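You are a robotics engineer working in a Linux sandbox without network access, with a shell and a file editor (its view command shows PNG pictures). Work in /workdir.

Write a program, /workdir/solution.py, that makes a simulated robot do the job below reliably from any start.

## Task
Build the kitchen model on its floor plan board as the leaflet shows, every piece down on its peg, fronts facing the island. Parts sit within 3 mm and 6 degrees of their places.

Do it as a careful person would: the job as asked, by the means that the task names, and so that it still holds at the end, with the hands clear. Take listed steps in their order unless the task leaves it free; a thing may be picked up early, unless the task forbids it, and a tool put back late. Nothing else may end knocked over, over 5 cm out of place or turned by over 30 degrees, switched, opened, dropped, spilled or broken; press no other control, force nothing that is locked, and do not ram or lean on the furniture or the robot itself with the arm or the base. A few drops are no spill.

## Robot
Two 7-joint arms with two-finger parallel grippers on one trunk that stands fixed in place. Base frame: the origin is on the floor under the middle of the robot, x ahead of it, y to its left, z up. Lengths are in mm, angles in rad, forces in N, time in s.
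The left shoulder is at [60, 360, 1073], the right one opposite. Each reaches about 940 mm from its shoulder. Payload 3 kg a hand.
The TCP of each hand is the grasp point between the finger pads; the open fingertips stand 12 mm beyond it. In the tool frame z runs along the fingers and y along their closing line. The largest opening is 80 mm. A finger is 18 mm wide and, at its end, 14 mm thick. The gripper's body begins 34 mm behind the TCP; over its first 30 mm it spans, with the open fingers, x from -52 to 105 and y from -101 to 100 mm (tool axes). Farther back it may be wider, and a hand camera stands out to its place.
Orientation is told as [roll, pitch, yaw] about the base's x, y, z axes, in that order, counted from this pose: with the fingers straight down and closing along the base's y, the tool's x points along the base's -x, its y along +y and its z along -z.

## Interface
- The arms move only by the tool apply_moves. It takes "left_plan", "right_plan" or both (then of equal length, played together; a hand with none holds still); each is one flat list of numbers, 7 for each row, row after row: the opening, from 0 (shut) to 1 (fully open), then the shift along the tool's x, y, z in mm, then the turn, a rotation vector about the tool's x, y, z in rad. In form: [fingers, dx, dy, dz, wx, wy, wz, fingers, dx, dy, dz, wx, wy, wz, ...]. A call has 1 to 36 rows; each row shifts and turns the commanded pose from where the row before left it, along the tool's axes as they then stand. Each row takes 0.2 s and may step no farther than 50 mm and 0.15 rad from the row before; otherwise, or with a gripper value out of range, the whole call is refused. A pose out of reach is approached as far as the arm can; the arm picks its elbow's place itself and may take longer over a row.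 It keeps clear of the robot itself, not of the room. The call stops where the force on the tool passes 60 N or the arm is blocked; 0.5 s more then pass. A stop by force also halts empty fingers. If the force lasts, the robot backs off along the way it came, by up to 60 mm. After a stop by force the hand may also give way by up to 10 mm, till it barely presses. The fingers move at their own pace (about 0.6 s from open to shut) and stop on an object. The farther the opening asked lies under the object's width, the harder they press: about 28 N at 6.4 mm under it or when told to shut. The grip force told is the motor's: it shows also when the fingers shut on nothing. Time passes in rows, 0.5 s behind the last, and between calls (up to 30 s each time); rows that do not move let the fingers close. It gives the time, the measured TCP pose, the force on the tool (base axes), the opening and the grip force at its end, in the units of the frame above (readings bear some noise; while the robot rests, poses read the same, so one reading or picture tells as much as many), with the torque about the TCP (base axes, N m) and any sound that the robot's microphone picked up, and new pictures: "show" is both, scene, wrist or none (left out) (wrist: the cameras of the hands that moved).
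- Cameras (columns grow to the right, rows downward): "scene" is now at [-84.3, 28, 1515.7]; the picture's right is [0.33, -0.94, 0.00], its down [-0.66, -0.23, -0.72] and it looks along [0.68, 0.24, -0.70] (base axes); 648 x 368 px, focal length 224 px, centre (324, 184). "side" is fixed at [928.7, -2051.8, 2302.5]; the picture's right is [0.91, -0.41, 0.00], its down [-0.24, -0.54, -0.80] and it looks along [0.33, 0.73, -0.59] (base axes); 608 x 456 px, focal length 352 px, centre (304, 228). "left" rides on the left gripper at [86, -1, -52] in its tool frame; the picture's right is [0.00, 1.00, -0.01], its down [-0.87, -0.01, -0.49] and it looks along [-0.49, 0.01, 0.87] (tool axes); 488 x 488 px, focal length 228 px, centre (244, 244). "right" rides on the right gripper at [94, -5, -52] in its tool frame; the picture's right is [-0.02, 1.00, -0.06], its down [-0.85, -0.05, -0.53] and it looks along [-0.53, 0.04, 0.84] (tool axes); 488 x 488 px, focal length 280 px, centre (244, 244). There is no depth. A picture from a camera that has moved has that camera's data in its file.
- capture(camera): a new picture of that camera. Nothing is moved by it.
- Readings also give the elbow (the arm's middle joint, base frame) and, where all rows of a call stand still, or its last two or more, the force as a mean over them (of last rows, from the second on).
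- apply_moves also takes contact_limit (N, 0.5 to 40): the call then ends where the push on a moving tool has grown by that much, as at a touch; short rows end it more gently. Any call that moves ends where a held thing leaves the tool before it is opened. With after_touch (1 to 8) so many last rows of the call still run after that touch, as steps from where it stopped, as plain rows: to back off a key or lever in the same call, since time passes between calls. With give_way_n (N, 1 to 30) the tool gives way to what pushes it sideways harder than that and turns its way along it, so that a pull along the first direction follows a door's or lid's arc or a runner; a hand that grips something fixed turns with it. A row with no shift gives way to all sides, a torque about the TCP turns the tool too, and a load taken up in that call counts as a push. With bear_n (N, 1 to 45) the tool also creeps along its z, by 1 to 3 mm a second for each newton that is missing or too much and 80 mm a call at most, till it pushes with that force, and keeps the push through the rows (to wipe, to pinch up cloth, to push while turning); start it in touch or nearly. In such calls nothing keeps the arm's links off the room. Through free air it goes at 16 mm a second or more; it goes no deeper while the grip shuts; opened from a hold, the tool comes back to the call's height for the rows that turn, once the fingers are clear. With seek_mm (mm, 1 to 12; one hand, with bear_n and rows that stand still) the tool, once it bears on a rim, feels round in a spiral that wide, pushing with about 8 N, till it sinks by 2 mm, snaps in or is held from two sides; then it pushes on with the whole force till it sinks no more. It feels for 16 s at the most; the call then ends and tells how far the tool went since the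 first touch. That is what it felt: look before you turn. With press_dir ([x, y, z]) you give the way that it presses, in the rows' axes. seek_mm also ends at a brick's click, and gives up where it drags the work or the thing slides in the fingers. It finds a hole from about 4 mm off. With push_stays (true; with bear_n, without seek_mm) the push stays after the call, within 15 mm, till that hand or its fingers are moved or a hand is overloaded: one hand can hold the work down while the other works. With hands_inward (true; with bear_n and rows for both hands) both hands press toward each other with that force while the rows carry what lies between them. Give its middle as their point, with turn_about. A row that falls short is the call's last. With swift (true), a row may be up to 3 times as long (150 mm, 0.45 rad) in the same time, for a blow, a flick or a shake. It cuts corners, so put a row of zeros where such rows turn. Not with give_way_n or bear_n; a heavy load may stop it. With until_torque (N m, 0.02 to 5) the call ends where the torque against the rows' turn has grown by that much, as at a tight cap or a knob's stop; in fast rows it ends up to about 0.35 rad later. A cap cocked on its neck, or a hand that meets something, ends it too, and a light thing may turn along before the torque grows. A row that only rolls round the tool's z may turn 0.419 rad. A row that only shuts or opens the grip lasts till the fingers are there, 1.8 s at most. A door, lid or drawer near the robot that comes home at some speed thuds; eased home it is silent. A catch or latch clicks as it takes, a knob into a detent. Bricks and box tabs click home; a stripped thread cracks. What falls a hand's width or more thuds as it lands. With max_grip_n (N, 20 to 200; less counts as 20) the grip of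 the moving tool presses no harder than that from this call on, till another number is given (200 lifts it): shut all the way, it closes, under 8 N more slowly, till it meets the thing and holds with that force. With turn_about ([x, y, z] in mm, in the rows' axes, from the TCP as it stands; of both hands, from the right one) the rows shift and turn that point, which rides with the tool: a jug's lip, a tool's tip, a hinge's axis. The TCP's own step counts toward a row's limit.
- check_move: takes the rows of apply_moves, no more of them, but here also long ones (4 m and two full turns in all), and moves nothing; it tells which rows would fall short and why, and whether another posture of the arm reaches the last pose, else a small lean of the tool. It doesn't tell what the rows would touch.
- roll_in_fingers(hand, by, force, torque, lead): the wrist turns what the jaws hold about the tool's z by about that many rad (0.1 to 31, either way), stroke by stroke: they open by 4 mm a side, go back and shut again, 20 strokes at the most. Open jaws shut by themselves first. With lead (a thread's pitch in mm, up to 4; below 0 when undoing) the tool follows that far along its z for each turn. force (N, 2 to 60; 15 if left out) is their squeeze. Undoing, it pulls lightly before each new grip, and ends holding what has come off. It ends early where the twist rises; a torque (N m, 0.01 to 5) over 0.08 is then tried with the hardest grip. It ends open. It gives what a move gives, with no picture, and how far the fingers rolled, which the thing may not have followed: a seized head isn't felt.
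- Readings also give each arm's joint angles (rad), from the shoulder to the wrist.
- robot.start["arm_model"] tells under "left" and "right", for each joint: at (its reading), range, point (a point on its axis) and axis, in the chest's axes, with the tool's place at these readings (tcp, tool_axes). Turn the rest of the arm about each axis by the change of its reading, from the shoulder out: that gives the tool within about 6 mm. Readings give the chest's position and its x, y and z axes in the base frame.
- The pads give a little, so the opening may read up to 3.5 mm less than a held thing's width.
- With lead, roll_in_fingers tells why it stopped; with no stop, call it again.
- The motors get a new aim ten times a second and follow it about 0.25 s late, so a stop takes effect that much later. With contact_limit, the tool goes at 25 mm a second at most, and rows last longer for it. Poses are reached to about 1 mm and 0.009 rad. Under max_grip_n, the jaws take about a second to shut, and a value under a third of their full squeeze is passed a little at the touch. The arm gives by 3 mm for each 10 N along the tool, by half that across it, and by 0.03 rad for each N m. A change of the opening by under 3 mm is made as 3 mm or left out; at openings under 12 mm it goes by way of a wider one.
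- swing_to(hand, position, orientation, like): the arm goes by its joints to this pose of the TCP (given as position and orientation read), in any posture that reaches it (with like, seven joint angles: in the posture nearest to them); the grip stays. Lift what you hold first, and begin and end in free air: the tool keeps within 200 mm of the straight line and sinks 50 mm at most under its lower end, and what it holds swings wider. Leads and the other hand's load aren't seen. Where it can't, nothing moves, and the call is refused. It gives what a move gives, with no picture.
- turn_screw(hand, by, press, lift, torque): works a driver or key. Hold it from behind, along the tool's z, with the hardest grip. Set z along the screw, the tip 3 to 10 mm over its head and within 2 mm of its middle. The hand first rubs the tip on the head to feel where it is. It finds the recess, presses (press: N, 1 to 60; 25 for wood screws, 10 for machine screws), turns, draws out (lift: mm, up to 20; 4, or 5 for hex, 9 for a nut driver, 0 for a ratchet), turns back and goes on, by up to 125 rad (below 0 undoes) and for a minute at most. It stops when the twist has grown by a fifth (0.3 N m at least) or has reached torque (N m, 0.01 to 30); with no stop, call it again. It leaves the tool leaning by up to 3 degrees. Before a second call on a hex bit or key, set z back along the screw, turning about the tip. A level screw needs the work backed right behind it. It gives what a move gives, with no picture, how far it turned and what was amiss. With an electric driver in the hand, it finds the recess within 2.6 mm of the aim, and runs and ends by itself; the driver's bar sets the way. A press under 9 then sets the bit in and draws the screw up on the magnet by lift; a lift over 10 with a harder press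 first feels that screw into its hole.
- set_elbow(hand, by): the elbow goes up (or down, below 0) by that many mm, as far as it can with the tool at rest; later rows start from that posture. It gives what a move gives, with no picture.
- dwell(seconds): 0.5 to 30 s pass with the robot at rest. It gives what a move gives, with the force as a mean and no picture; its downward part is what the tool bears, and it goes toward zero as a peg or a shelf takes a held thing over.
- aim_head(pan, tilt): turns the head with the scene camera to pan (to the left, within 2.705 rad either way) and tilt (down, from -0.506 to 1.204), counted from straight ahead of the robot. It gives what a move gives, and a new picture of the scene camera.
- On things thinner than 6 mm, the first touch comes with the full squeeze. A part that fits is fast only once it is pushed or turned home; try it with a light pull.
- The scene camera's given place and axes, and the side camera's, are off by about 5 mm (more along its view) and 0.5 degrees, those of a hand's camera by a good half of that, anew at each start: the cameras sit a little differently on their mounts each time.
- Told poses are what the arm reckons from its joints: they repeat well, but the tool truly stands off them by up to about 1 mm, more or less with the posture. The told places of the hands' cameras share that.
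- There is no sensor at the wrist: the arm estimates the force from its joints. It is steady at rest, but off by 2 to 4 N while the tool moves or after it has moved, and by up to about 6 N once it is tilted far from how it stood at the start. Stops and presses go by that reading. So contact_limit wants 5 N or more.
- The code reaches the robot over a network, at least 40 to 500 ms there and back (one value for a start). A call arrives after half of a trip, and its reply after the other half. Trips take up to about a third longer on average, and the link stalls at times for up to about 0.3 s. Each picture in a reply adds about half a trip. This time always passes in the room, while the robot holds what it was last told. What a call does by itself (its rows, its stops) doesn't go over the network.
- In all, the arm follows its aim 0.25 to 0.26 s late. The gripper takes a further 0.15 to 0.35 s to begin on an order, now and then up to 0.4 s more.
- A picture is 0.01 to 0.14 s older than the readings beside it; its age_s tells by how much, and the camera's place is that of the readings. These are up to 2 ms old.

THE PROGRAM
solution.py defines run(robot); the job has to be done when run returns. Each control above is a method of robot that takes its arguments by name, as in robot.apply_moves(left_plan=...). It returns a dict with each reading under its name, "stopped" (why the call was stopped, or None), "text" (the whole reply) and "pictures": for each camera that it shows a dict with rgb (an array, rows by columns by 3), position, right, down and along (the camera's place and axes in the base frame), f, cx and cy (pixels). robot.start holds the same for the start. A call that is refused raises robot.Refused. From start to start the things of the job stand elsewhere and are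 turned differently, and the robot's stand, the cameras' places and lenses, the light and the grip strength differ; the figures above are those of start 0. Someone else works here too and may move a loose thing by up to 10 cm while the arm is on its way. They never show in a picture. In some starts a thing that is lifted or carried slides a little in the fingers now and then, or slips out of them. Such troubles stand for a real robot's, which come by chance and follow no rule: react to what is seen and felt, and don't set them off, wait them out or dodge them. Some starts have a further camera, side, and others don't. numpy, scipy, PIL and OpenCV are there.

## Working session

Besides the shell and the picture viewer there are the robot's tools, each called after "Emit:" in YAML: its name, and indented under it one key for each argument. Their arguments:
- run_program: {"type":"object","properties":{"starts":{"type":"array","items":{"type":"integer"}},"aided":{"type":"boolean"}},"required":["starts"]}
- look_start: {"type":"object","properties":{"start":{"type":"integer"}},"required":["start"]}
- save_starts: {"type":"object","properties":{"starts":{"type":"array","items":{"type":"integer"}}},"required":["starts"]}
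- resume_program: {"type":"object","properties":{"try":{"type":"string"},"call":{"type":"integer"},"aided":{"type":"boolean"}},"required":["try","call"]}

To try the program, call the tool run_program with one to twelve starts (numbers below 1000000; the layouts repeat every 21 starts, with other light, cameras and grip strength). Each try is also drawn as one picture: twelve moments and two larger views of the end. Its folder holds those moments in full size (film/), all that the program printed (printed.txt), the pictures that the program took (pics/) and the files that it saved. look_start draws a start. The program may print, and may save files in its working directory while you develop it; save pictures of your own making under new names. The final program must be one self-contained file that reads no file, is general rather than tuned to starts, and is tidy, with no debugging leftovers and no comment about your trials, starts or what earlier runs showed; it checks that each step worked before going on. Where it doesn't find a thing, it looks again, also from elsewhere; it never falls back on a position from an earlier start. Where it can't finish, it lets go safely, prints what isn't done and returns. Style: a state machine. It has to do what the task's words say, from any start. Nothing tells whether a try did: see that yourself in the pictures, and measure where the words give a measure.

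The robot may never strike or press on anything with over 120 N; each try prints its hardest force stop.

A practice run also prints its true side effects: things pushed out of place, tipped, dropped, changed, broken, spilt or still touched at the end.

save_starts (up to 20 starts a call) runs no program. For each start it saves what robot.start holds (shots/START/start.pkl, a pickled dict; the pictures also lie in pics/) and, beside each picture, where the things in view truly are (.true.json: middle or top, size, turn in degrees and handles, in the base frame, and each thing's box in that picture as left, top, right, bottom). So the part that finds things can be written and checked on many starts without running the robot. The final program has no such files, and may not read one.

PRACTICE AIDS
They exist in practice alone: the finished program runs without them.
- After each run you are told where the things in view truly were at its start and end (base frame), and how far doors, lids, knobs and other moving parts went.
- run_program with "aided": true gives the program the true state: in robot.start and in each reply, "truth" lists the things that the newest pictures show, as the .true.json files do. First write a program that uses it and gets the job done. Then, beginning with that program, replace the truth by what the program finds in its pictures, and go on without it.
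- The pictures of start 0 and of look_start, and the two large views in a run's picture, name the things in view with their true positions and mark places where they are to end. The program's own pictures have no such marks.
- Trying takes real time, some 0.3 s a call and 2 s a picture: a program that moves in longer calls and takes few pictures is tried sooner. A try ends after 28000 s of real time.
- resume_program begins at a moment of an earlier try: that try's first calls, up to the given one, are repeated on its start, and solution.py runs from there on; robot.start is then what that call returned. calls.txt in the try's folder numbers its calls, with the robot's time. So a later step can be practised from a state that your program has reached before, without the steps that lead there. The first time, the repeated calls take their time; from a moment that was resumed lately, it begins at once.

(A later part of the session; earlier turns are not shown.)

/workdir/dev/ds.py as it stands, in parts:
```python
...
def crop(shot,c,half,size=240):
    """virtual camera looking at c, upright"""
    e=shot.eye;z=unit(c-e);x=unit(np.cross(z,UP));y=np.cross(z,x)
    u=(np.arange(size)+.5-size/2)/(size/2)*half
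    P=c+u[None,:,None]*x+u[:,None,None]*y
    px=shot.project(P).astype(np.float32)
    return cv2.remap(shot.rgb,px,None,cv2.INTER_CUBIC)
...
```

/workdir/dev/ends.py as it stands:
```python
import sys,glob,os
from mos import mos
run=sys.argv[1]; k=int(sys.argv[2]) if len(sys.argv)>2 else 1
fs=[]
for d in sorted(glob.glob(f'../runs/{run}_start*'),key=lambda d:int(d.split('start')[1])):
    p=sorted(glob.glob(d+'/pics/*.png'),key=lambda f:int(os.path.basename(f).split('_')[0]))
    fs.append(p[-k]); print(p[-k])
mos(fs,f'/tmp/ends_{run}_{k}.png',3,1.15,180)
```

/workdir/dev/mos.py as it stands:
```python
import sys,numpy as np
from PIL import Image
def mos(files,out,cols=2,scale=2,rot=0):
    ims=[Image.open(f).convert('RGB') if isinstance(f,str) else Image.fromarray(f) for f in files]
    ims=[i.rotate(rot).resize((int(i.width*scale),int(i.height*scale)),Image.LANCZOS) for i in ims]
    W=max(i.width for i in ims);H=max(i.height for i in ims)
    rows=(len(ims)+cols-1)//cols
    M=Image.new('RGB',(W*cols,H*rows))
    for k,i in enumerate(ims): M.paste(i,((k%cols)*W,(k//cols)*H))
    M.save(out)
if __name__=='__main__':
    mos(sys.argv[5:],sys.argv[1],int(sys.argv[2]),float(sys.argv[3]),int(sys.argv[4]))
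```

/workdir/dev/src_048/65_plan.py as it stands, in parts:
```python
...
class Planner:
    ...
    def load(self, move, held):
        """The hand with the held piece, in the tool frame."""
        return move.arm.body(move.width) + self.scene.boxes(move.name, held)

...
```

Emit:
run_program:
  starts: [156,157,158,159,160,161]

```text
start 156: the program ran to its end; ended at 1220 s after 798 calls; force stops 0; side effects: none; picture: runs/049_start156/film.png
truly, at the start (base frame, mm): floor plan board middle [508.0, 50.0, 759.0], turned -84.0 degrees; corner block middle [340.0, 115.0, 768.0], turned 18.0 degrees; narrow cabinet block middle [358.0, 388.0, 768.0], turned 16.0 degrees; drawer block middle [325.0, -159.0, 768.0], turned 105.0 degrees; dishwasher block middle [561.0, -147.0, 768.0], turned 114.0 degrees; sink block middle [500.0, -153.0, 768.0], turned 20.0 degrees; wide cabinet block middle [571.0, -257.0, 768.0], turned 55.0 degrees; microwave block middle [331.0, 189.0, 802.0], turned 10.0 degrees; fridge block middle [651.0, 439.0, 802.0], turned 20.0 degrees; oven block middle [342.0, 467.0, 802.0], turned -170.0 degrees; pantry block middle [451.0, 403.0, 802.0], turned 168.0 degrees; cupboard wall block middle [513.0, 306.0, 802.0], turned -12.0 degrees; island block middle [353.0, -281.0, 767.0], turned -63.0 degrees; model island slab middle [448.0, -248.0, 752.0], turned -2.0 degrees; hob block middle [554.0, -372.0, 748.0], turned -145.0 degrees; model bowl piece middle [662.0, 50.0, 752.0], turned -156.0 degrees
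truly, at the end (base frame, mm): floor plan board middle [508.0, 50.0, 759.0], turned -84.0 degrees; corner block middle [569.0, 172.0, 781.0], turned -84.0 degrees; narrow cabinet block middle [573.0, 133.0, 781.0], turned -84.0 degrees; drawer block middle [577.0, 97.0, 781.0], turned -84.0 degrees; dishwasher block middle [536.0, 169.0, 781.0], turned 6.0 degrees; sink block middle [496.0, 165.0, 781.0], turned 6.0 degrees; wide cabinet block middle [442.0, 160.0, 781.0], turned 6.0 degrees; microwave block middle [580.0, 66.0, 815.0], turned -84.0 degrees; fridge block middle [585.0, 21.0, 815.0], turned -84.0 degrees; oven block middle [589.0, -26.0, 815.0], turned -84.0 degrees; pantry block middle [593.0, -60.0, 815.0], turned -83.0 degrees; cupboard wall block middle [591.0, 138.0, 815.0], turned -84.0 degrees; island block middle [492.0, 35.0, 780.0], turned 96.0 degrees; model island slab middle [487.0, 34.0, 804.0], turned -84.0 degrees; hob block middle [502.0, 35.0, 812.0], turned 96.0 degrees; model bowl piece middle [473.0, 33.0, 815.0], turned -107.0 degrees
The model is built.

start 157: the program ran to its end; ended at 2548 s after 1539 calls; force stops 0; side effects: none; picture: runs/049_start157/film.png
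truly, at the start (base frame, mm): floor plan board middle [583.0, 103.0, 759.0], turned -84.0 degrees; corner block middle [519.0, 461.0, 767.0], turned 105.0 degrees; narrow cabinet block middle [417.0, 90.0, 767.0], turned -109.0 degrees; drawer block middle [424.0, 453.0, 767.0], turned -144.0 degrees; dishwasher block middle [461.0, -177.0, 767.0], turned 179.0 degrees; sink block middle [425.0, -254.0, 767.0], turned -99.0 degrees; wide cabinet block middle [428.0, -30.0, 767.0], turned 100.0 degrees; microwave block middle [746.0, 260.0, 796.0], turned 95.0 degrees; fridge block middle [761.0, 353.0, 796.0], turned 85.0 degrees; oven block middle [518.0, 318.0, 796.0], turned 72.0 degrees; pantry block middle [395.0, 215.0, 796.0], turned 69.0 degrees; cupboard wall block middle [399.0, 529.0, 796.0], turned 147.0 degrees; island block middle [565.0, -233.0, 766.0], turned 35.0 degrees; model island slab middle [396.0, -167.0, 753.0], turned 87.0 degrees; hob block middle [533.0, -85.0, 750.0], turned 154.0 degrees; model bowl piece middle [381.0, 14.0, 753.0], turned 118.0 degrees
truly, at the end (base frame, mm): floor plan board middle [583.0, 103.0, 759.0], turned -84.0 degrees; corner block middle [637.0, 208.0, 778.0], turned 96.0 degrees; narrow cabinet block middle [640.0, 175.0, 778.0], turned -84.0 degrees; drawer block middle [643.0, 144.0, 778.0], turned -84.0 degrees; dishwasher block middle [609.0, 206.0, 778.0], turned 6.0 degrees; sink block middle [573.0, 203.0, 778.0], turned 6.0 degrees; wide cabinet block middle [527.0, 198.0, 778.0], turned 6.0 degrees; microwave block middle [647.0, 117.0, 807.0], turned -84.0 degrees; fridge block middle [650.0, 78.0, 807.0], turned -84.0 degrees; oven block middle [655.0, 36.0, 807.0], turned -84.0 degrees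; pantry block middle [657.0, 7.0, 807.0], turned -84.0 degrees; cupboard wall block middle [656.0, 179.0, 807.0], turned -84.0 degrees; island block middle [569.0, 91.0, 777.0], turned 96.0 degrees; model island slab middle [565.0, 91.0, 798.0], turned -84.0 degrees; hob block middle [579.0, 92.0, 805.0], turned -85.0 degrees; model bowl piece middle [554.0, 90.0, 808.0], turned -162.0 degrees
carry: the left arm was stopped (stopped in row 31 (left hand): the held thing left the tool; the commanded pose is now the measured one)
carry: the left arm was stopped (stopped in row 20 (left hand): the held thing left the tool; the commanded pose is now the measured one)
carry: the left arm was stopped (stopped in row 13 (left hand): the held thing left the tool; the commanded pose is now the measured one)
grasp: the slab isn't at the fingers
carry: the right arm was stopped (stopped in row 5 (right hand): the held thing left the tool; the commanded pose is now the measured one)
carry: the left arm was stopped (stopped in row 21 (left hand): the held thing left the tool; the commanded pose is now the measured one)
The model is built.

start 158: the program ran to its end; ended at 1185 s after 682 calls; force stops 0; side effects: none; picture: runs/049_start158/film.png
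truly, at the start (base frame, mm): floor plan board middle [511.0, 112.0, 756.0], turned -87.0 degrees; corner block middle [322.0, -218.0, 765.0], turned -36.0 degrees; narrow cabinet block middle [331.0, 214.0, 765.0], turned -93.0 degrees; drawer block middle [496.0, 370.0, 765.0], turned -81.0 degrees; dishwasher block middle [555.0, 546.0, 765.0], turned -94.0 degrees; sink block middle [627.0, -170.0, 765.0], turned -72.0 degrees; wide cabinet block middle [349.0, -155.0, 765.0], turned -15.0 degrees; microwave block middle [347.0, 4.0, 798.0], turned 128.0 degrees; fridge block middle [695.0, 510.0, 798.0], turned -70.0 degrees; oven block middle [487.0, 453.0, 798.0], turned -140.0 degrees; pantry block middle [423.0, 291.0, 798.0], turned 21.0 degrees; cupboard wall block middle [734.0, 311.0, 798.0], turned -149.0 degrees; island block middle [482.0, -106.0, 764.0], turned 131.0 degrees; model island slab middle [750.0, 190.0, 749.0], turned 175.0 degrees; hob block middle [488.0, -216.0, 745.0], turned -22.0 degrees; model bowl piece middle [391.0, -112.0, 749.0], turned -22.0 degrees
truly, at the end (base frame, mm): floor plan board middle [511.0, 112.0, 756.0], turned -87.0 degrees; corner block middle [578.0, 229.0, 778.0], turned 93.0 degrees; narrow cabinet block middle [580.0, 191.0, 778.0], turned -87.0 degrees; drawer block middle [582.0, 156.0, 778.0], turned -87.0 degrees; dishwasher block middle [546.0, 229.0, 778.0], turned 3.0 degrees; sink block middle [506.0, 227.0, 778.0], turned 3.0 degrees; wide cabinet block middle [452.0, 224.0, 778.0], turned 3.0 degrees; microwave block middle [584.0, 125.0, 811.0], turned -87.0 degrees; fridge block middle [586.0, 80.0, 811.0], turned -87.0 degrees; oven block middle [589.0, 32.0, 811.0], turned -87.0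 degrees; pantry block middle [590.0, -1.0, 811.0], turned -87.0 degrees; cupboard wall block middle [599.0, 196.0, 811.0], turned -87.0 degrees; island block middle [495.0, 98.0, 776.0], turned -87.0 degrees; model island slab middle [490.0, 98.0, 800.0], turned -87.0 degrees; hob block middle [506.0, 99.0, 809.0], turned 93.0 degrees; model bowl piece middle [477.0, 97.0, 812.0], turned 73.0 degrees
grasp: the drawers isn't at the fingers
The model is built.

start 159: the program ran to its end; ended at 1943 s after 992 calls; force stops 0; side effects: none; picture: runs/049_start159/film.png
truly, at the start (base frame, mm): floor plan board middle [488.0, 100.0, 755.0], turned -82.0 degrees; corner block middle [481.0, 315.0, 764.0], turned 148.0 degrees; narrow cabinet block middle [448.0, -328.0, 764.0], turned -87.0 degrees; drawer block middle [398.0, 392.0, 764.0], turned 32.0 degrees; dishwasher block middle [452.0, -248.0, 764.0], turned -21.0 degrees; sink block middle [283.0, 263.0, 764.0], turned 179.0 degrees; wide cabinet block middle [347.0, -40.0, 764.0], turned -81.0 degrees; microwave block middle [690.0, 296.0, 798.0], turned -141.0 degrees; fridge block middle [534.0, 430.0, 798.0], turned 1.0 degrees; oven block middle [288.0, 379.0, 798.0], turned -135.0 degrees; pantry block middle [364.0, 331.0, 798.0], turned 34.0 degrees; cupboard wall block middle [657.0, 194.0, 798.0], turned -30.0 degrees; island block middle [295.0, 94.0, 763.0], turned -134.0 degrees; model island slab middle [526.0, -175.0, 748.0], turned 115.0 degrees; hob block middle [507.0, -284.0, 744.0], turned -82.0 degrees; model stool piece middle [602.0, -161.0, 760.0], turned 170.0 degrees
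truly, at the end (base frame, mm): floor plan board middle [488.0, 100.0, 755.0], turned -82.0 degrees; corner block middle [544.0, 225.0, 777.0], turned 99.0 degrees; narrow cabinet block middle [549.0, 186.0, 777.0], turned -82.0 degrees; drawer block middle [555.0, 150.0, 777.0], turned -82.0 degrees; dishwasher block middle [511.0, 221.0, 777.0], turned 9.0 degrees; sink block middle [470.0, 215.0, 777.0], turned 8.0 degrees; wide cabinet block middle [417.0, 207.0, 777.0], turned 8.0 degrees; microwave block middle [559.0, 119.0, 811.0], turned -82.0 degrees; fridge block middle [566.0, 75.0, 811.0], turned -82.0 degrees; oven block middle [573.0, 27.0, 811.0], turned -81.0 degrees; pantry block middle [578.0, -6.0, 811.0], turned -81.0 degrees; cupboard wall block middle [567.0, 192.0, 811.0], turned -82.0 degrees; island block middle [472.0, 85.0, 776.0], turned 99.0 degrees; model island slab middle [468.0, 85.0, 800.0], turned -81.0 degrees; hob block middle [484.0, 87.0, 808.0], turned -81.0 degrees; model bowl piece middle [454.0, 82.0, 811.0], turned -144.0 degrees
carry: the left arm was stopped (stopped in row 6 (left hand): the held thing left the tool; the commanded pose is now the measured one)
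carry: the left arm was stopped (stopped in row 25 (left hand): the held thing left the tool; the commanded pose is now the measured one)
grasp: the right arm was stopped (stopped in row 5 (right hand): the held thing left the tool; the commanded pose is now the measured one)
carry: the left arm was stopped (stopped in row 5 (left hand): the held thing left the tool; the commanded pose is now the measured one)
The model is built.

start 160: the program ran to its end; ended at 1426 s after 858 calls; force stops 0; side effects: none; picture: runs/049_start160/film.png
truly, at the start (base frame, mm): floor plan board middle [549.0, 107.0, 759.0], turned 153.0 degrees; corner block middle [440.0, 517.0, 767.0], turned 112.0 degrees; narrow cabinet block middle [496.0, -252.0, 767.0], turned -16.0 degrees; drawer block middle [384.0, -231.0, 767.0], turned 26.0 degrees; dishwasher block middle [653.0, 430.0, 767.0], turned -126.0 degrees; sink block middle [355.0, 412.0, 767.0], turned -103.0 degrees; wide cabinet block middle [420.0, -164.0, 767.0], turned -127.0 degrees; microwave block middle [350.0, 138.0, 797.0], turned 5.0 degrees; fridge block middle [382.0, 253.0, 797.0], turned -159.0 degrees; oven block middle [370.0, 350.0, 797.0], turned -156.0 degrees; pantry block middle [436.0, 442.0, 797.0], turned -55.0 degrees; cupboard wall block middle [635.0, 341.0, 762.0], turned -174.0 degrees; island block middle [600.0, -268.0, 766.0], turned 108.0 degrees; model island slab middle [559.0, -122.0, 753.0], turned -80.0 degrees; hob block middle [636.0, -126.0, 750.0], turned -82.0 degrees; model stool piece middle [480.0, -315.0, 763.0], turned 25.0 degrees
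truly, at the end (base frame, mm): floor plan board middle [549.0, 107.0, 759.0], turned 153.0 degrees; corner block middle [610.0, 4.0, 779.0], turned 154.0 degrees; narrow cabinet block middle [580.0, 20.0, 779.0], turned 154.0 degrees; drawer block middle [552.0, 34.0, 779.0], turned 154.0 degrees; dishwasher block middle [624.0, 30.0, 779.0], turned -117.0 degrees; sink block middle [640.0, 62.0, 779.0], turned -117.0 degrees; wide cabinet block middle [662.0, 105.0, 779.0], turned -116.0 degrees; microwave block middle [527.0, 46.0, 808.0], turned 153.0 degrees; fridge block middle [491.0, 64.0, 808.0], turned 153.0 degrees; oven block middle [453.0, 83.0, 808.0], turned 153.0 degrees; pantry block middle [427.0, 96.0, 808.0], turned 153.0 degrees; cupboard wall block middle [575.0, 4.0, 808.0], turned 153.0 degrees; island block middle [546.0, 126.0, 777.0], turned -27.0 degrees; model island slab middle [548.0, 129.0, 798.0], turned 153.0 degrees; hob block middle [542.0, 117.0, 806.0], turned 153.0 degrees; model bowl piece middle [554.0, 140.0, 809.0], turned -155.0 degrees
carry: the right arm was stopped (stopped in row 5 (right hand): the held thing left the tool; the commanded pose is now the measured one)
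The model is built.

start 161: the program ran to its end; ended at 1554 s after 885 calls; force stops 0; side effects: none; picture: runs/049_start161/film.png
truly, at the start (base frame, mm): floor plan board middle [725.0, 147.0, 745.0], turned -84.0 degrees; corner block middle [706.0, 552.0, 754.0], turned -162.0 degrees; narrow cabinet block middle [794.0, -198.0, 754.0], turned 9.0 degrees; drawer block middle [570.0, 313.0, 754.0], turned -93.0 degrees; dishwasher block middle [732.0, 344.0, 754.0], turned -43.0 degrees; sink block middle [570.0, 146.0, 754.0], turned 81.0 degrees; wide cabinet block middle [669.0, -98.0, 754.0], turned -59.0 degrees; microwave block middle [921.0, 148.0, 786.0], turned -121.0 degrees; fridge block middle [609.0, 390.0, 786.0], turned 64.0 degrees; oven block middle [602.0, 523.0, 786.0], turned -164.0 degrees; pantry block middle [945.0, 249.0, 786.0], turned -2.0 degrees; cupboard wall block middle [813.0, 453.0, 745.0], turned -172.0 degrees; island block middle [583.0, -147.0, 753.0], turned 131.0 degrees; model island slab middle [727.0, -211.0, 738.0], turned 82.0 degrees; hob block middle [606.0, -268.0, 735.0], turned -104.0 degrees; model bowl piece middle [680.0, -156.0, 738.0], turned -139.0 degrees
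truly, at the end (base frame, mm): floor plan board middle [725.0, 147.0, 745.0], turned -84.0 degrees; corner block middle [783.0, 263.0, 767.0], turned 96.0 degrees; narrow cabinet block middle [788.0, 226.0, 767.0], turned -83.0 degrees; drawer block middle [792.0, 192.0, 767.0], turned -83.0 degrees; dishwasher block middle [751.0, 261.0, 767.0], turned 6.0 degrees; sink block middle [713.0, 257.0, 767.0], turned 6.0 degrees; wide cabinet block middle [661.0, 251.0, 767.0], turned 7.0 degrees; microwave block middle [795.0, 163.0, 799.0], turned -84.0 degrees; fridge block middle [800.0, 119.0, 799.0], turned -83.0 degrees; oven block middle [805.0, 73.0, 799.0], turned -84.0 degrees; pantry block middle [809.0, 41.0, 799.0], turned -83.0 degrees; cupboard wall block middle [805.0, 232.0, 799.0], turned -84.0 degrees; island block middle [710.0, 132.0, 765.0], turned -83.0 degrees; model island slab middle [706.0, 131.0, 788.0], turned -83.0 degrees; hob block middle [721.0, 133.0, 796.0], turned 97.0 degrees; model bowl piece middle [693.0, 129.0, 799.0], turned -70.0 degrees
scoop: the left arm was stopped (stopped in row 1 (left hand): the held thing left the tool; the commanded pose is now the measured one)
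The model is built.
```

```bash
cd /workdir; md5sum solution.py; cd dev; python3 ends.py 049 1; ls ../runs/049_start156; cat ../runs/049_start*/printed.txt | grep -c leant
```

```text
afdc3912c24b341807433cedb066b274  solution.py
../runs/049_start156/pics/847_left.png
../runs/049_start157/pics/1603_left.png
../runs/049_start158/pics/737_left.png
../runs/049_start159/pics/1053_right.png
../runs/049_start160/pics/914_left.png
../runs/049_start161/pics/943_left.png
calls.txt
film
film.png
pics
printed.txt
solution.py
0
```

View /tmp/ends_049_1.png

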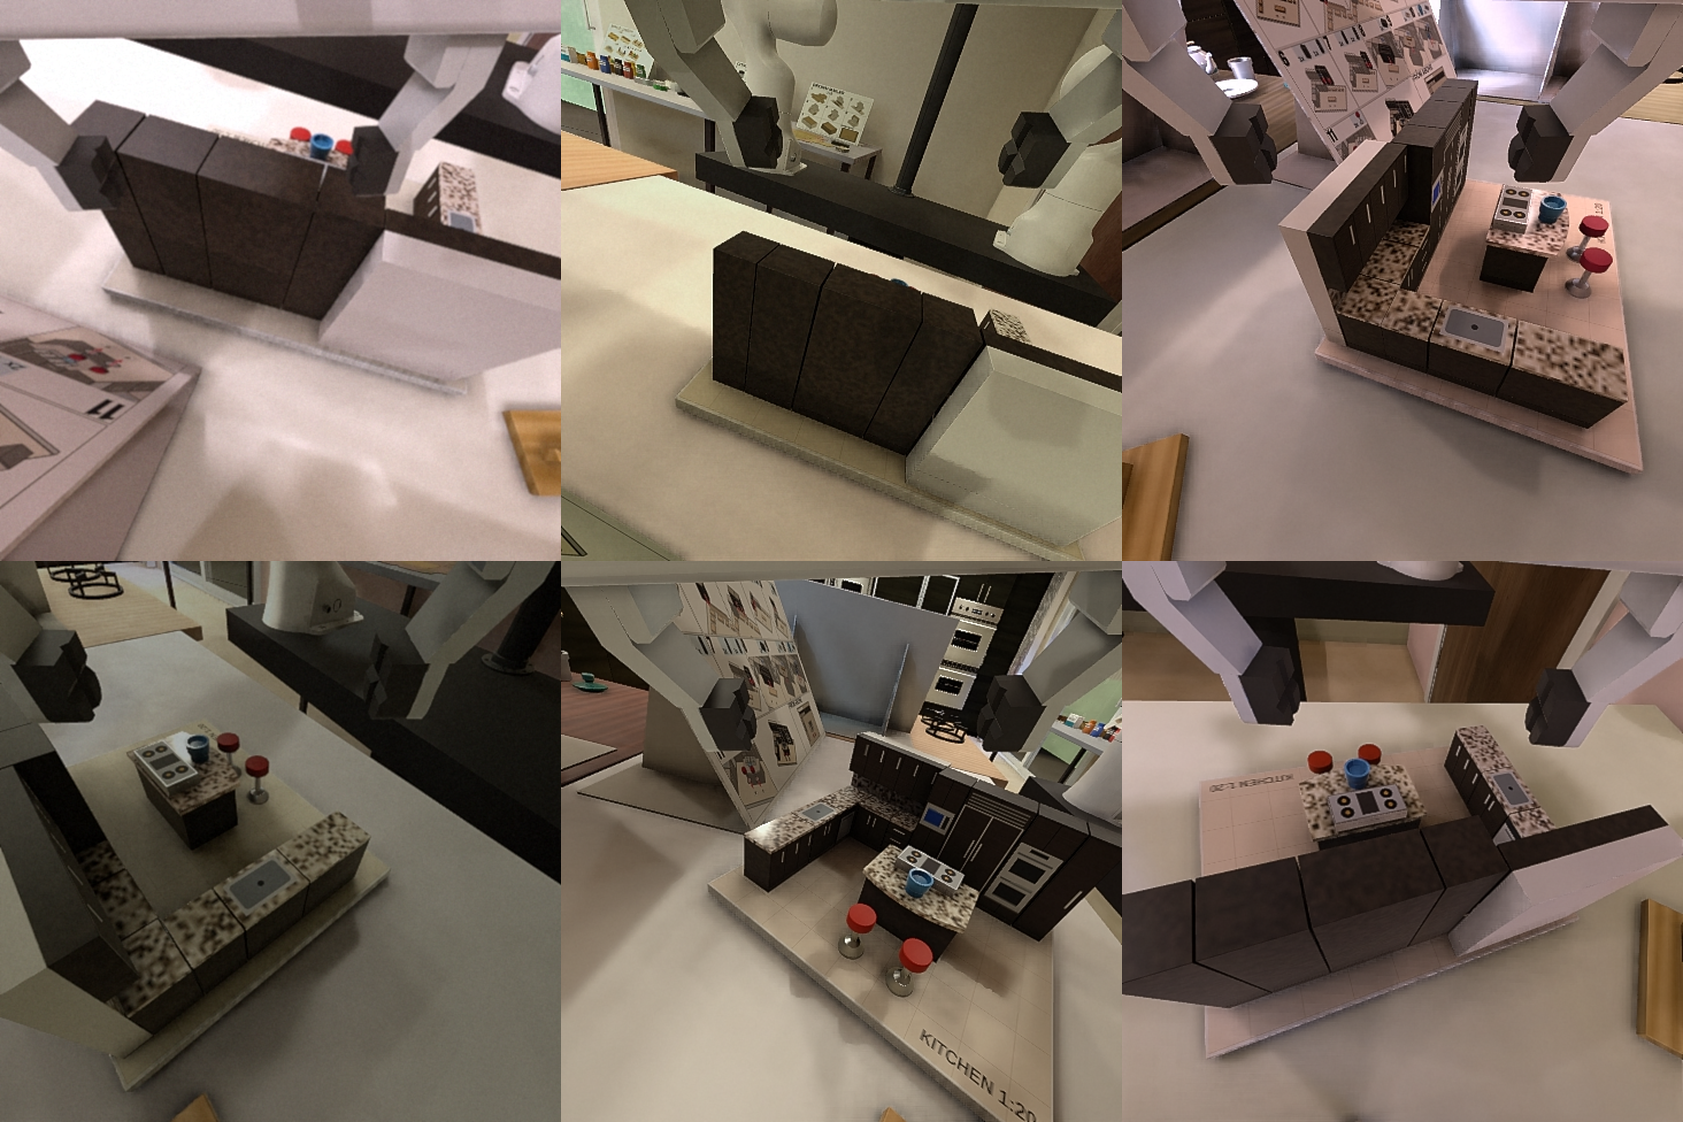

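```bash
cd /workdir/dev; cat > t96.py <<'E'
import numpy as np
N=['corner','narrow','drawers','dish','sink','wide','micro','fridge','oven','pantry','wall','island','slab','hob','bowl']
S=np.array([(-106,68.5),(-70,68.5),(-37,68.5),(-107,38),(-107,.5),(-107,-49.5),(-8,68.5),(34,68.5),(78.5,68.5),(109.5,68.5),(-73,92.5),(12,-15.5),(12,-19),(12,-4.5),(12,-31.7)])
turn=[0,0,0,90,90,90]+[0]*9
per=[180,360,360,360,360,360,360,360,360,360,360,180,360,180,0]
D={156:"508 50 759 -84 569 172 781 -84 573 133 781 -84 577 97 781 -84 536 169 781 6 496 165 781 6 442 160 781 6 580 66 815 -84 585 21 815 -84 589 -26 815 -84 593 -60 815 -83 591 138 815 -84 492 35 780 96 487 34 804 -84 502 35 812 96 473 33 815 -107",
157:"583 103 759 -84 637 208 778 96 640 175 778 -84 643 144 778 -84 609 206 778 6 573 203 778 6 527 198 778 6 647 117 807 -84 650 78 807 -84 655 36 807 -84 657 7 807 -84 656 179 807 -84 569 91 777 96 565 91 798 -84 579 92 805 -85 554 90 808 -162",
158:"511 112 756 -87 578 229 778 93 580 191 778 -87 582 156 778 -87 546 229 778 3 506 227 778 3 452 224 778 3 584 125 811 -87 586 80 811 -87 589 32 811 -87 590 -1 811 -87 599 196 811 -87 495 98 776 -87 490 98 800 -87 506 99 809 93 477 97 812 73",
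159:"488 100 755 -82 544 225 777 99 549 186 777 -82 555 150 777 -82 511 221 777 9 470 215 777 8 417 207 777 8 559 119 811 -82 566 75 811 -82 573 27 811 -81 578 -6 811 -81 567 192 811 -82 472 85 776 99 468 85 800 -81 484 87 808 -81 454 82 811 -144",
160:"549 107 759 153 610 4 779 154 580 20 779 154 552 34 779 154 624 30 779 -117 640 62 779 -117 662 105 779 -116 527 46 808 153 491 64 808 153 453 83 808 153 427 96 808 153 575 4 808 153 546 126 777 -27 548 129 798 153 542 117 806 153 554 140 809 -155",
161:"725 147 745 -84 783 263 767 96 788 226 767 -83 792 192 767 -83 751 261 767 6 713 257 767 6 661 251 767 7 795 163 799 -84 800 119 799 -83 805 73 799 -84 809 41 799 -83 805 232 799 -84 710 132 765 -83 706 131 788 -83 721 133 796 97 693 129 799 -70"}
for s,t in D.items():
    a=np.array(t.split(),float).reshape(-1,4); b,p=a[0],a[1:]
    best=None
    for yaw in b[3]+np.linspace(-.5,.5,11):   # the told turn is rounded to a degree
        c,si=np.cos(np.radians(yaw)),np.sin(np.radians(yaw))
        q=(p[:,:2]-b[:2])@np.array([[c,-si],[si,c]])
        k=(q*S).sum()/(S*S).sum(); e=np.linalg.norm(q-k*S,axis=1)
        if best is None or (e**2).sum()<best[0]: best=((e**2).sum(),k,e)
    _,k,e=best
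    d=[abs((x-b[3]-u+m/2)%m-m/2) for x,u,m in zip(p[:,3],turn,per) if m]
    print(s,'scale %.3f worst %.1f mm (%s) worst turn %.0f'%(k,e.max(),N[e.argmax()],max(d)),'heights/scale',np.round((p[:,2]-b[2])/k).astype(int))
E
python3 t96.py; for s in 156 157; do ls ../runs/049_start$s/pics/*.png | sed 's/.*\///' | sort -n | tail -7 | tr '\n' ' '; echo; done
python3 - <<'E'
import glob,os
from mos import mos
fs=[]
for s in (156,157):
    p=sorted(glob.glob(f'../runs/049_start{s}/pics/*.png'),key=lambda f:int(os.path.basename(f).split('_')[0]))
    fs+=p[-5:-1]
mos(fs,'/tmp/o2.png',4,0.9,180)
E
```

```text
156 scale 1.073 worst 7.1 mm (wall) worst turn 1 heights/scale [21 21 21 21 21 21 52 52 52 52 52 20 42 49 52]
157 scale 0.933 worst 5.9 mm (wall) worst turn 1 heights/scale [20 20 20 20 20 20 51 51 51 51 51 19 42 49 53]
158 scale 1.068 worst 6.1 mm (wall) worst turn 0 heights/scale [21 21 21 21 21 21 52 52 52 52 52 19 41 50 52]
159 scale 1.075 worst 7.8 mm (wall) worst turn 1 heights/scale [20 20 20 20 20 20 52 52 52 52 52 20 42 49 52]
160 scale 0.943 worst 6.7 mm (wall) worst turn 1 heights/scale [21 21 21 21 21 21 52 52 52 52 52 19 41 50 53]
161 scale 1.033 worst 6.4 mm (wall) worst turn 1 heights/scale [21 21 21 21 21 21 52 52 52 52 52 19 42 49 52]
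821_right.png 824_right.png 829_right.png 832_right.png 835_right.png 838_right.png 847_left.png 
1582_right.png 1585_right.png 1588_right.png 1591_right.png 1594_right.png 1600_left.png 1603_left.png 
```

```bash
cd /workdir/dev; python3 - <<'E'
import json,glob
f=sorted(glob.glob('../shots/0/pics/*scene*.true.json')+glob.glob('../shots/0/*scene*.true.json'))[0]
j=json.load(open(f))
L=j if isinstance(j,list) else j.get('things',j)
for t in L:
    if any(w in json.dumps(t) for w in ('cupboard wall','floor plan board"')): print(json.dumps(t)[:400])
E
grep -n -i "wall" src/10_shapes.py src/15_model.py | head -20
sed -i 's/(-73,92.5)/(-73,85.5)/' t96.py; python3 t96.py | cut -c1-70
```

```text
{"name": "floor plan board", "centre": [744.0, 172.0, 750.0], "size": [262.0, 204.0, 27.0], "yaw": -66.0, "tilt": 0, "foot_top_z": [737.0, 764.0], "box": [324, 165, 382, 196]}
{"name": "cupboard wall block", "centre": [780.0, 425.0, 799.0], "size": [95.0, 29.0, 105.0], "yaw": 51.0, "tilt": 0, "foot_top_z": [747.0, 852.0], "box": [303, 143, 314, 169]}
src/10_shapes.py:39:        self.hollows = np.zeros((0, 4, 3))      # a point on a hollow's rim, one on its wall, and their normals
src/15_model.py:19:SEATS.update({"wall": pose((-73, 92.5, BOARD_TOP)), "island": pose((12, -15.5, BOARD_TOP)),
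src/15_model.py:24:FOOTPRINTS.update({"wall": (98, 16), "island": (76, 44)})
src/15_model.py:27:ORDER = ("corner", "narrow cabinet", "drawers", "dishwasher", "sink", "wide cabinet", "wall", "microwave", "fridge",
src/15_model.py:31:FAMILIES = (ORDER[7:11], ("wall",), ("island",), ORDER[:6], ("slab",), ("hob",), ("bowl",), STOOLS, ("rest",))
src/15_model.py:54:        shape.prism(peg_outline(name, PEG_INSET), BOARD_TOP, BOARD_TOP + (15 if name == "wall" else 5.4), "wood")
src/15_model.py:108:    "wall": Shape(4.0).prism(rectangle(98, 16), 0, TALL, "plain").prism(rectangle(98, 14, 0, -15), 68, TALL, "dark",
src/15_model.py:121:WALL_GAP = 29.0             # between the table's left edge and the room's wall
src/15_model.py:122:BACKSTOP = TABLE_SIZE[1] / 2 + WALL_GAP
src/15_model.py:123:ROOM = Boxes.spanning(      # round the table: the room's wall, and the things on the other tables
src/15_model.py:128:    """The shapes of a kit of that size; the wall's wooden rest isn't part of the model."""
src/15_model.py:137:    return 16.0 if name == "wall" else PEG_HEIGHT
src/15_model.py:147:    rolls = {"wall": (0, 180, -90), "slab": (0, 180), "bowl": (0, 80, 180), "rest": (0,)}.get(
156 scale 1.079 worst 3.0 mm (hob) worst turn 1 heights/scale [20 20 2
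157 scale 0.938 worst 1.7 mm (slab) worst turn 1 heights/scale [20 20 
158 scale 1.073 worst 1.3 mm (slab) worst turn 0 heights/scale [20 20 
159 scale 1.081 worst 2.0 mm (bowl) worst turn 1 heights/scale [20 20 
160 scale 0.948 worst 2.0 mm (bowl) worst turn 1 heights/scale [21 21 
161 scale 1.038 worst 2.1 mm (bowl) worst turn 1 heights/scale [21 21 
```

View /tmp/o2.png

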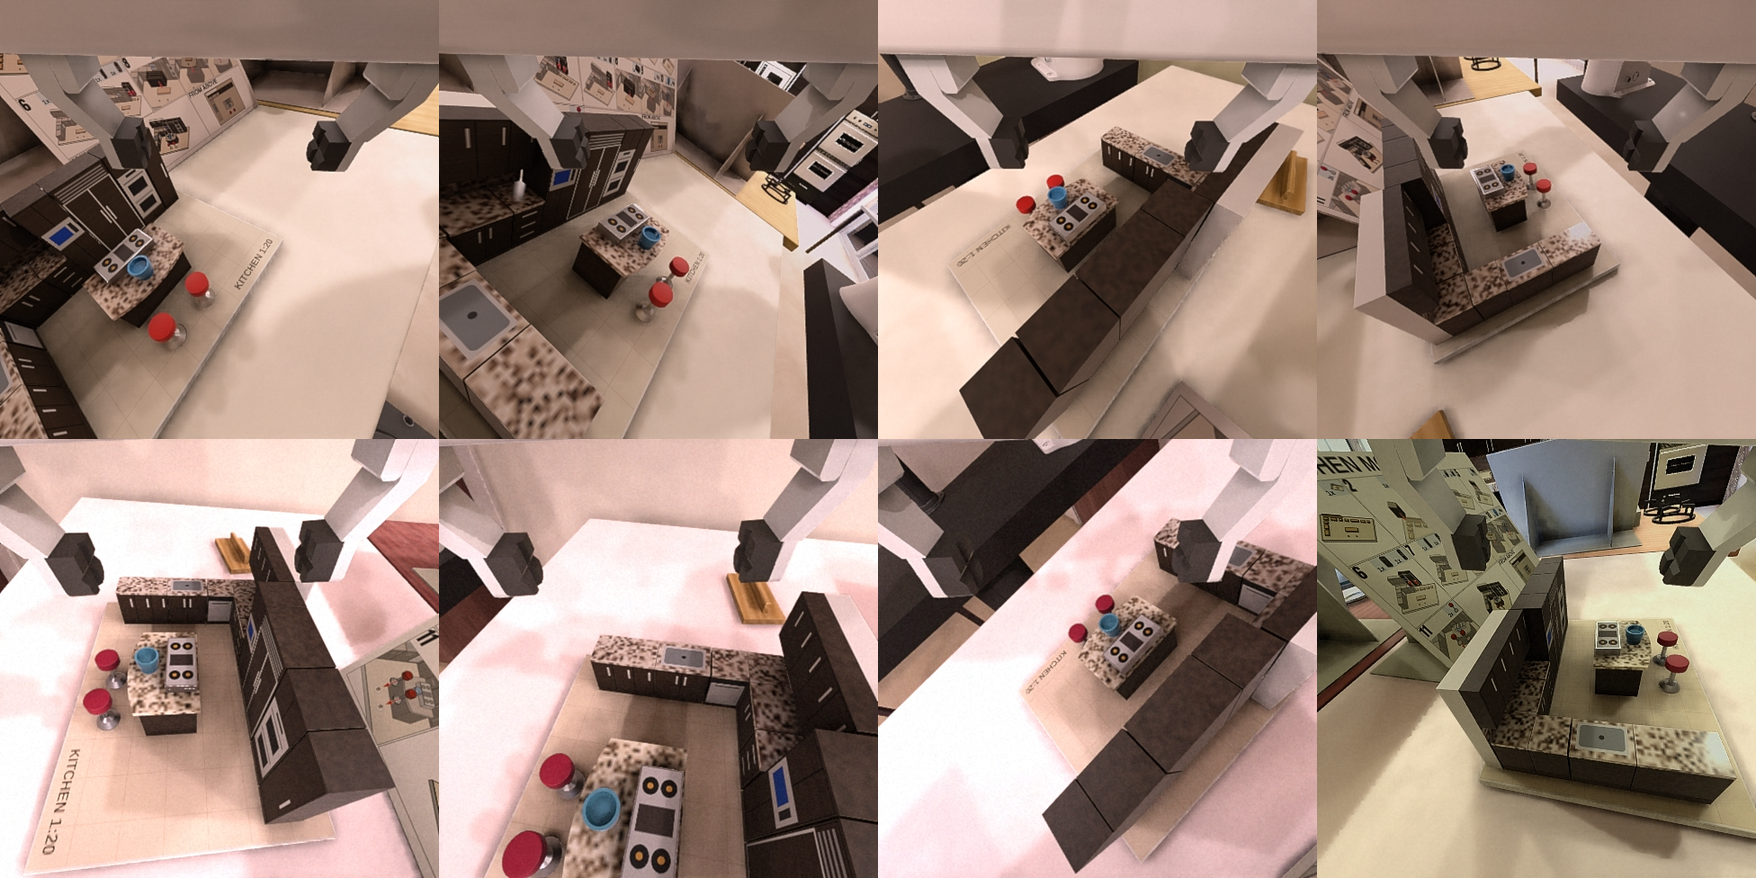

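```bash
cd /workdir/dev; cat >> t96.py <<'E'
print()
for s,t in D.items():
    a=np.array(t.split(),float).reshape(-1,4); b,p=a[0],a[1:]
    # board frame fitted to the board's middle and the eleven pieces on it (averages the rounding out)
    P=np.vstack([b[:2],p[:11,:2]])@[1,1j]; Q=np.vstack([(0,0),S[:11]])@[1,1j]
    m,o=np.linalg.lstsq(np.c_[Q,np.ones(12)],P,rcond=None)[0]
    r=((p[:,:2]@[1,1j]-o)/m-S@[1,1j])*abs(m)
    r0=(b[:2]@[1,1j]-o)/m*abs(m)
    f=lambda z:'(%+.1f,%+.1f)'%(z.real,z.imag)
    print(s,'board',f(r0),'rows max %.1f'%abs(r[:11]).max(),*(N[i]+f(r[i]) for i in range(11,15)),'| on own base: slab %.1f hob %.1f bowl %.1f'%(abs(r[12]-r[11]),abs(r[13]-r[12]),abs(r[14]-r[12])))
E
python3 t96.py | tail -6; sed -n 10,62p src/15_model.py; grep -n "def seat\|def target\|def home\|def place_of" src/*.py
```

```text
156 board (+0.2,+0.7) rows max 0.8 island(+0.5,-0.0) slab(+1.0,-1.3) hob(+1.5,-2.0) bowl(+0.6,-1.6) | on own base: slab 1.4 hob 0.8 bowl 0.5
157 board (-0.1,-0.1) rows max 0.8 island(-0.8,-0.7) slab(-1.2,-1.4) hob(-0.8,-1.0) bowl(-1.3,-0.5) | on own base: slab 0.8 hob 0.6 bowl 0.9
158 board (+0.4,-0.0) rows max 0.9 island(+0.7,-0.1) slab(+0.4,-1.4) hob(+0.3,-0.9) bowl(+0.8,-0.8) | on own base: slab 1.3 hob 0.5 bowl 0.7
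159 board (+0.2,+0.8) rows max 0.8 island(-0.3,-0.5) slab(-0.9,-0.6) hob(-0.5,-0.2) bowl(+0.0,-1.2) | on own base: slab 0.6 hob 0.6 bowl 1.0
160 board (-0.2,+0.9) rows max 0.7 island(-0.4,-0.1) slab(-0.9,-0.3) hob(-0.9,-0.7) bowl(-1.3,-0.7) | on own base: slab 0.5 hob 0.4 bowl 0.6
161 board (-0.9,+0.0) rows max 0.8 island(-0.2,-0.5) slab(+0.4,-0.9) hob(+0.1,-0.9) bowl(+0.9,-0.9) | on own base: slab 0.7 hob 0.3 bowl 0.5
TABLE_SIZE, USUAL_HEIGHT = (606, 958), 740.0

CABINETS = {    # width, height, then x, y and turn on the board
    "corner": (32, LOW, -106, 68.5, 0), "narrow cabinet": (38, LOW, -70, 68.5, 0),
    "drawers": (26, LOW, -37, 68.5, 0), "dishwasher": (29, LOW, -107, 38, np.pi / 2),
    "sink": (44, LOW, -107, 0.5, np.pi / 2), "wide cabinet": (54, LOW, -107, -49.5, np.pi / 2),
    "microwave": (30, TALL, -8, 68.5, 0), "fridge": (52, TALL, 34, 68.5, 0),
    "oven": (35, TALL, 78.5, 68.5, 0), "pantry": (25, TALL, 109.5, 68.5, 0)}
SEATS = {name: pose((x, y, BOARD_TOP), rot_z(turn)) for name, (_, _, x, y, turn) in CABINETS.items()}
SEATS.update({"wall": pose((-73, 92.5, BOARD_TOP)), "island": pose((12, -15.5, BOARD_TOP)),
              "slab": pose((12, -19, BOARD_TOP + 37)), "hob": pose((12, -4.5, BOARD_TOP + 47.5)),
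              "bowl": pose((12, -31.7, BOARD_TOP + 47.5)),
              "left stool": pose((-9, -71.5, BOARD_TOP)), "right stool": pose((33, -71.5, BOARD_TOP))})
FOOTPRINTS = {name: (sizes[0], DEPTH) for name, sizes in CABINETS.items()}
FOOTPRINTS.update({"wall": (98, 16), "island": (76, 44)})
STOOLS = ("left stool", "right stool")
ROUND = ("bowl", *STOOLS)
ORDER = ("corner", "narrow cabinet", "drawers", "dishwasher", "sink", "wide cabinet", "wall", "microwave", "fridge",
         "oven", "pantry", "island", "slab", "bowl", "hob", *STOOLS)
PIECES = (*ORDER, "rest")
CARRIERS = {"slab": "island", "bowl": "slab", "hob": "slab"}
FAMILIES = (ORDER[7:11], ("wall",), ("island",), ORDER[:6], ("slab",), ("hob",), ("bowl",), STOOLS, ("rest",))
FRONTS = {      # handles and panels: x, width, lower and upper end
    "narrow cabinet": [(-3.5, 2, 25, 38), (3.5, 2, 25, 38)], "sink": [(-3.5, 2, 25, 38), (3.5, 2, 25, 38)],
    "drawers": [(0, 13, 35, 37), (0, 13, 22, 24), (0, 13, 10, 12)], "dishwasher": [(0, 27, 4.5, 36)],
    "wide cabinet": [(-13, 2, 25, 38), (5, 2, 25, 38), (23, 2, 25, 38)], "pantry": [(8, 2, 42, 64)],
    "microwave": [(0, 27, 55, 79), (-2.8, 16, 60.5, 74), (9, 4, 60.5, 74)],
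    "oven": [(0, 32, 16.5, 81), (0, 22, 51, 66), (0, 22, 23, 37.5)],
    "fridge": [(0, 48, 91, 104), (0, 2, 5, 90.5), (-3.5, 2, 43, 64), (3.5, 2, 43, 64)]}


def peg_outline(name, inset):
    width, depth = FOOTPRINTS[name]
    return apply(SEATS[name], lifted(rectangle(width - inset, depth - inset), 0))[:, :2]


def socket_outline(name):
    return rectangle(*np.subtract(FOOTPRINTS[name], PEG_INSET - 1))


def board_shape():
    shape = Shape(4.0).prism(rectangle(*BOARD_SIZE), 0, BOARD_TOP)
    for name in FOOTPRINTS:
        shape.printed(peg_outline(name, 0.5), BOARD_TOP)
        shape.prism(peg_outline(name, PEG_INSET), BOARD_TOP, BOARD_TOP + (15 if name == "wall" else 5.4), "wood")
    for name in STOOLS:
        shape.printed(circle(9.7, *SEATS[name][:2, 3]), BOARD_TOP)
        shape.prism(circle(PIN_RADIUS, *SEATS[name][:2, 3], sides=8), BOARD_TOP, BOARD_TOP + 5, "wood")
    return shape


def cabinet_shape(name):
    width, height = CABINETS[name][:2]
src/40_arm.py:127:    def home_in(self, target, point, tolerance):
src/60_scene.py:55:    def seat(self, name):
src/70_job.py:313:    def seat(self):
```

```bash
cd /workdir/dev; grep -n "    def \|^class \|^def " src/70_job.py src/60_scene.py
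```

```text
src/70_job.py:14:class Job:
src/70_job.py:17:    def __init__(self, robot):
src/70_job.py:29:    def run(self):
src/70_job.py:40:    def after(self, trouble, state):
src/70_job.py:50:    def overview(self):
src/70_job.py:70:    def calibrate(self):
src/70_job.py:85:    def search(self):
src/70_job.py:114:    def choose(self):
src/70_job.py:138:    def reach(self):
src/70_job.py:146:    def sight(self, shifts=((0, 0, 0),)):
src/70_job.py:159:    def go_down(self, height):
src/70_job.py:177:    def touch_down(self):
src/70_job.py:183:    def slide(self):
src/70_job.py:199:    def shove(self):
src/70_job.py:214:    def scoop(self):
src/70_job.py:227:    def grasp(self):
src/70_job.py:232:    def take(self, back=0):
src/70_job.py:255:    def holding(self):
src/70_job.py:258:    def check_hold(self):
src/70_job.py:264:    def goal(self):
src/70_job.py:267:    def carry(self):
src/70_job.py:277:    def take_aim(self, high=False):
src/70_job.py:304:    def press(self, goal, limit, beyond=3):
src/70_job.py:313:    def seat(self):
src/70_job.py:336:    def set_down(self):
src/70_job.py:343:    def release(self):
src/70_job.py:369:    def let_go(self, opening):
src/70_job.py:376:    def withdraw(self, arm):
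src/70_job.py:382:    def park(self):
src/70_job.py:388:    def lose(self, name):
src/70_job.py:393:    def recover(self):
src/70_job.py:414:    def inspect(self):
src/70_job.py:426:    def finish(self):
src/70_job.py:440:def pinched(offset):
src/70_job.py:445:def next_offset(closing, misses):
src/70_job.py:459:def run(robot):
src/60_scene.py:5:class Scene:
src/60_scene.py:8:    def __init__(self, table, board, scale):
src/60_scene.py:14:    def measure(self, board, scale):
src/60_scene.py:21:    def board(self):
src/60_scene.py:24:    def loose(self):
src/60_scene.py:27:    def next_piece(self):
src/60_scene.py:30:    def unseat(self, name):
src/60_scene.py:36:    def forget(self, name):
src/60_scene.py:40:    def riders(self, name):
src/60_scene.py:43:    def update(self, name, T):
src/60_scene.py:49:    def sits(self, name, T, play):
src/60_scene.py:55:    def seat(self, name):
src/60_scene.py:63:    def boxes(self, name, T=None):
src/60_scene.py:66:    def middle(self, name):
src/60_scene.py:69:    def pieces(self, *without):
src/60_scene.py:72:    def screens(self, *without):
src/60_scene.py:76:    def things(self, *without):
src/60_scene.py:80:    def to_backstop(self, boxes):
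src/60_scene.py:84:    def berth(self, point, ahead, slope=SLOPE):
src/60_scene.py:89:    def top(self, height=0.0):
src/60_scene.py:94:    def headroom(self):
src/60_scene.py:98:    def rise_to_clear(self, boxes):
src/60_scene.py:102:    def floor_at(self, points, margin=0.0):
```

```bash
cd /workdir/dev; cat leaf.py | head -30; ls ../pics ../data | head -40; python3 - <<'E'
from PIL import Image
ims=[Image.open(f'../runs/048_start{s}/film.png').convert('RGB') for s in (152,154,155)]
print([i.size for i in ims])
W=Image.new('RGB',(1920,1800))
for k,i in enumerate(ims): W.paste(i.crop((0,600,1280,1000)).resize((1920,600),Image.LANCZOS),(0,600*k))
W.save('/tmp/o3.png')
E
cd ..; grep -n -i -E "open\(|pickle|truth|#DEV|start [0-9]|trial|debug|TODO|imwrite|\.save\(" solution.py; grep -n "^import\|^from" solution.py; grep -n "print(" solution.py; python3 -m pyflakes solution.py 2>&1 | head
```

```text
from ds import *
from mos import mos
from scipy.optimize import minimize
ims=[];TT={}
for s in SS:
    d=calibrated(s);T=d['table'].copy();T[2,3]=d['board'][2,3]
    T=guess_table(d['shots'],d['board'])
    T,st=fit_pose(d['shots'],TABLE,T,1,Boxes(),[20,20,0,0,0,.05,.03,.03],(10,6,4,3,2))
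    TT[s]=T
    u=np.linspace(-150,150,60);v=np.linspace(220,20,40)
    G=[cv2.GaussianBlur(sh.channel('grey'),(0,0),2) for sh in d['shots']]
    def pts(p):
        x0,yaw,lean=p
        return apply(T@pose((x0,-255,0),rot_z(yaw)),np.stack([np.sin(lean)*v[:,None]+0*u,u+0*v[:,None],np.cos(lean)*v[:,None]+0*u],-1)).reshape(-1,3)
    P0=pts((100,0,.4))
    use=[(sh,g,sh.sees(P0,border=15)) for sh,g in zip(d['shots'],G) if sh.sees(P0,border=15).mean()>.5 and apply(inv(T),sh.eye)[0]<30]
    def cost(p):
        P=pts(p);V=[sample(g,sh.project(P)) for sh,g,m in use];c=[]
        for i in range(len(V)):
            for j in range(i):
                m=use[i][2]&use[j][2]
                if m.sum()>400: c.append(np.corrcoef(V[i][m],V[j][m])[0,1])
        return -np.mean(c)
    p=min(itertools.product(range(40,170,10),(-.1,0,.1),(.3,.45,.6)),key=cost)
    r=minimize(lambda q:cost(q*[100,1,1]),np.array(p)/[100,1,1]+1e-2,method='Nelder-Mead',options=dict(maxfev=120))
    print(s,len(use),np.round(r.x*[100,1,1],2),round(r.fun,2),np.round(st[:2]*TABLE_SIZE),agreement(d['shots'],TABLE,T,st,Boxes(),2)[0])
    g=apply(T,level_grid((-360,-540),(360,540),3,0));V=[]
    for sh in d['shots']:
        x=sample(sh.channel('colour'),sh.project(g));x[~sh.sees(g.reshape(-1,3)).reshape(g.shape[:2])]=np.nan;V.append(x)
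    im=np.uint8(np.nan_to_num(np.nanmedian(V,0))).transpose(1,0,2)[::-1,::-1].copy()
../data:
1.pkl
10.pkl
12.pkl
13.pkl
14.pkl
15.pkl
16.pkl
17.pkl
18.pkl
19.pkl
2.pkl
20.pkl
21.pkl
3.pkl
4.pkl
5.pkl
6.pkl
7.pkl
8.pkl
9.pkl
cal1.pkl
cal10.pkl
cal12.pkl
cal13.pkl
cal14.pkl
cal15.pkl
cal16.pkl
cal17.pkl
cal18.pkl
cal19.pkl
cal2.pkl
cal20.pkl
cal21.pkl
cal3.pkl
cal4.pkl
cal5.pkl
cal6.pkl
cal7.pkl
cal8.pkl
[(1280, 1000), (1280, 1000), (1280, 1000)]
2112:                todo = [i for i in chosen if views[i][0] is arm]
2113:                while todo:
2114:                    i = min(todo, key=lambda i: len(arm.sweep(arm.aim, views[i][1])))
2115:                    todo.remove(i)
2:import collections
3:import contextlib
4:import copy
5:import dataclasses
6:import enum
7:import itertools
9:import cv2
10:import numpy as np
11:from scipy import ndimage
12:from scipy.optimize import linear_sum_assignment
13:from scipy.spatial.transform import Rotation
1347:                print(line)
2780:        print(f"{state.name.lower()}: {trouble}")
3146:        print("Not on their pegs: " + ", ".join(undone) if undone else
python3.13: No module named pyflakes
```

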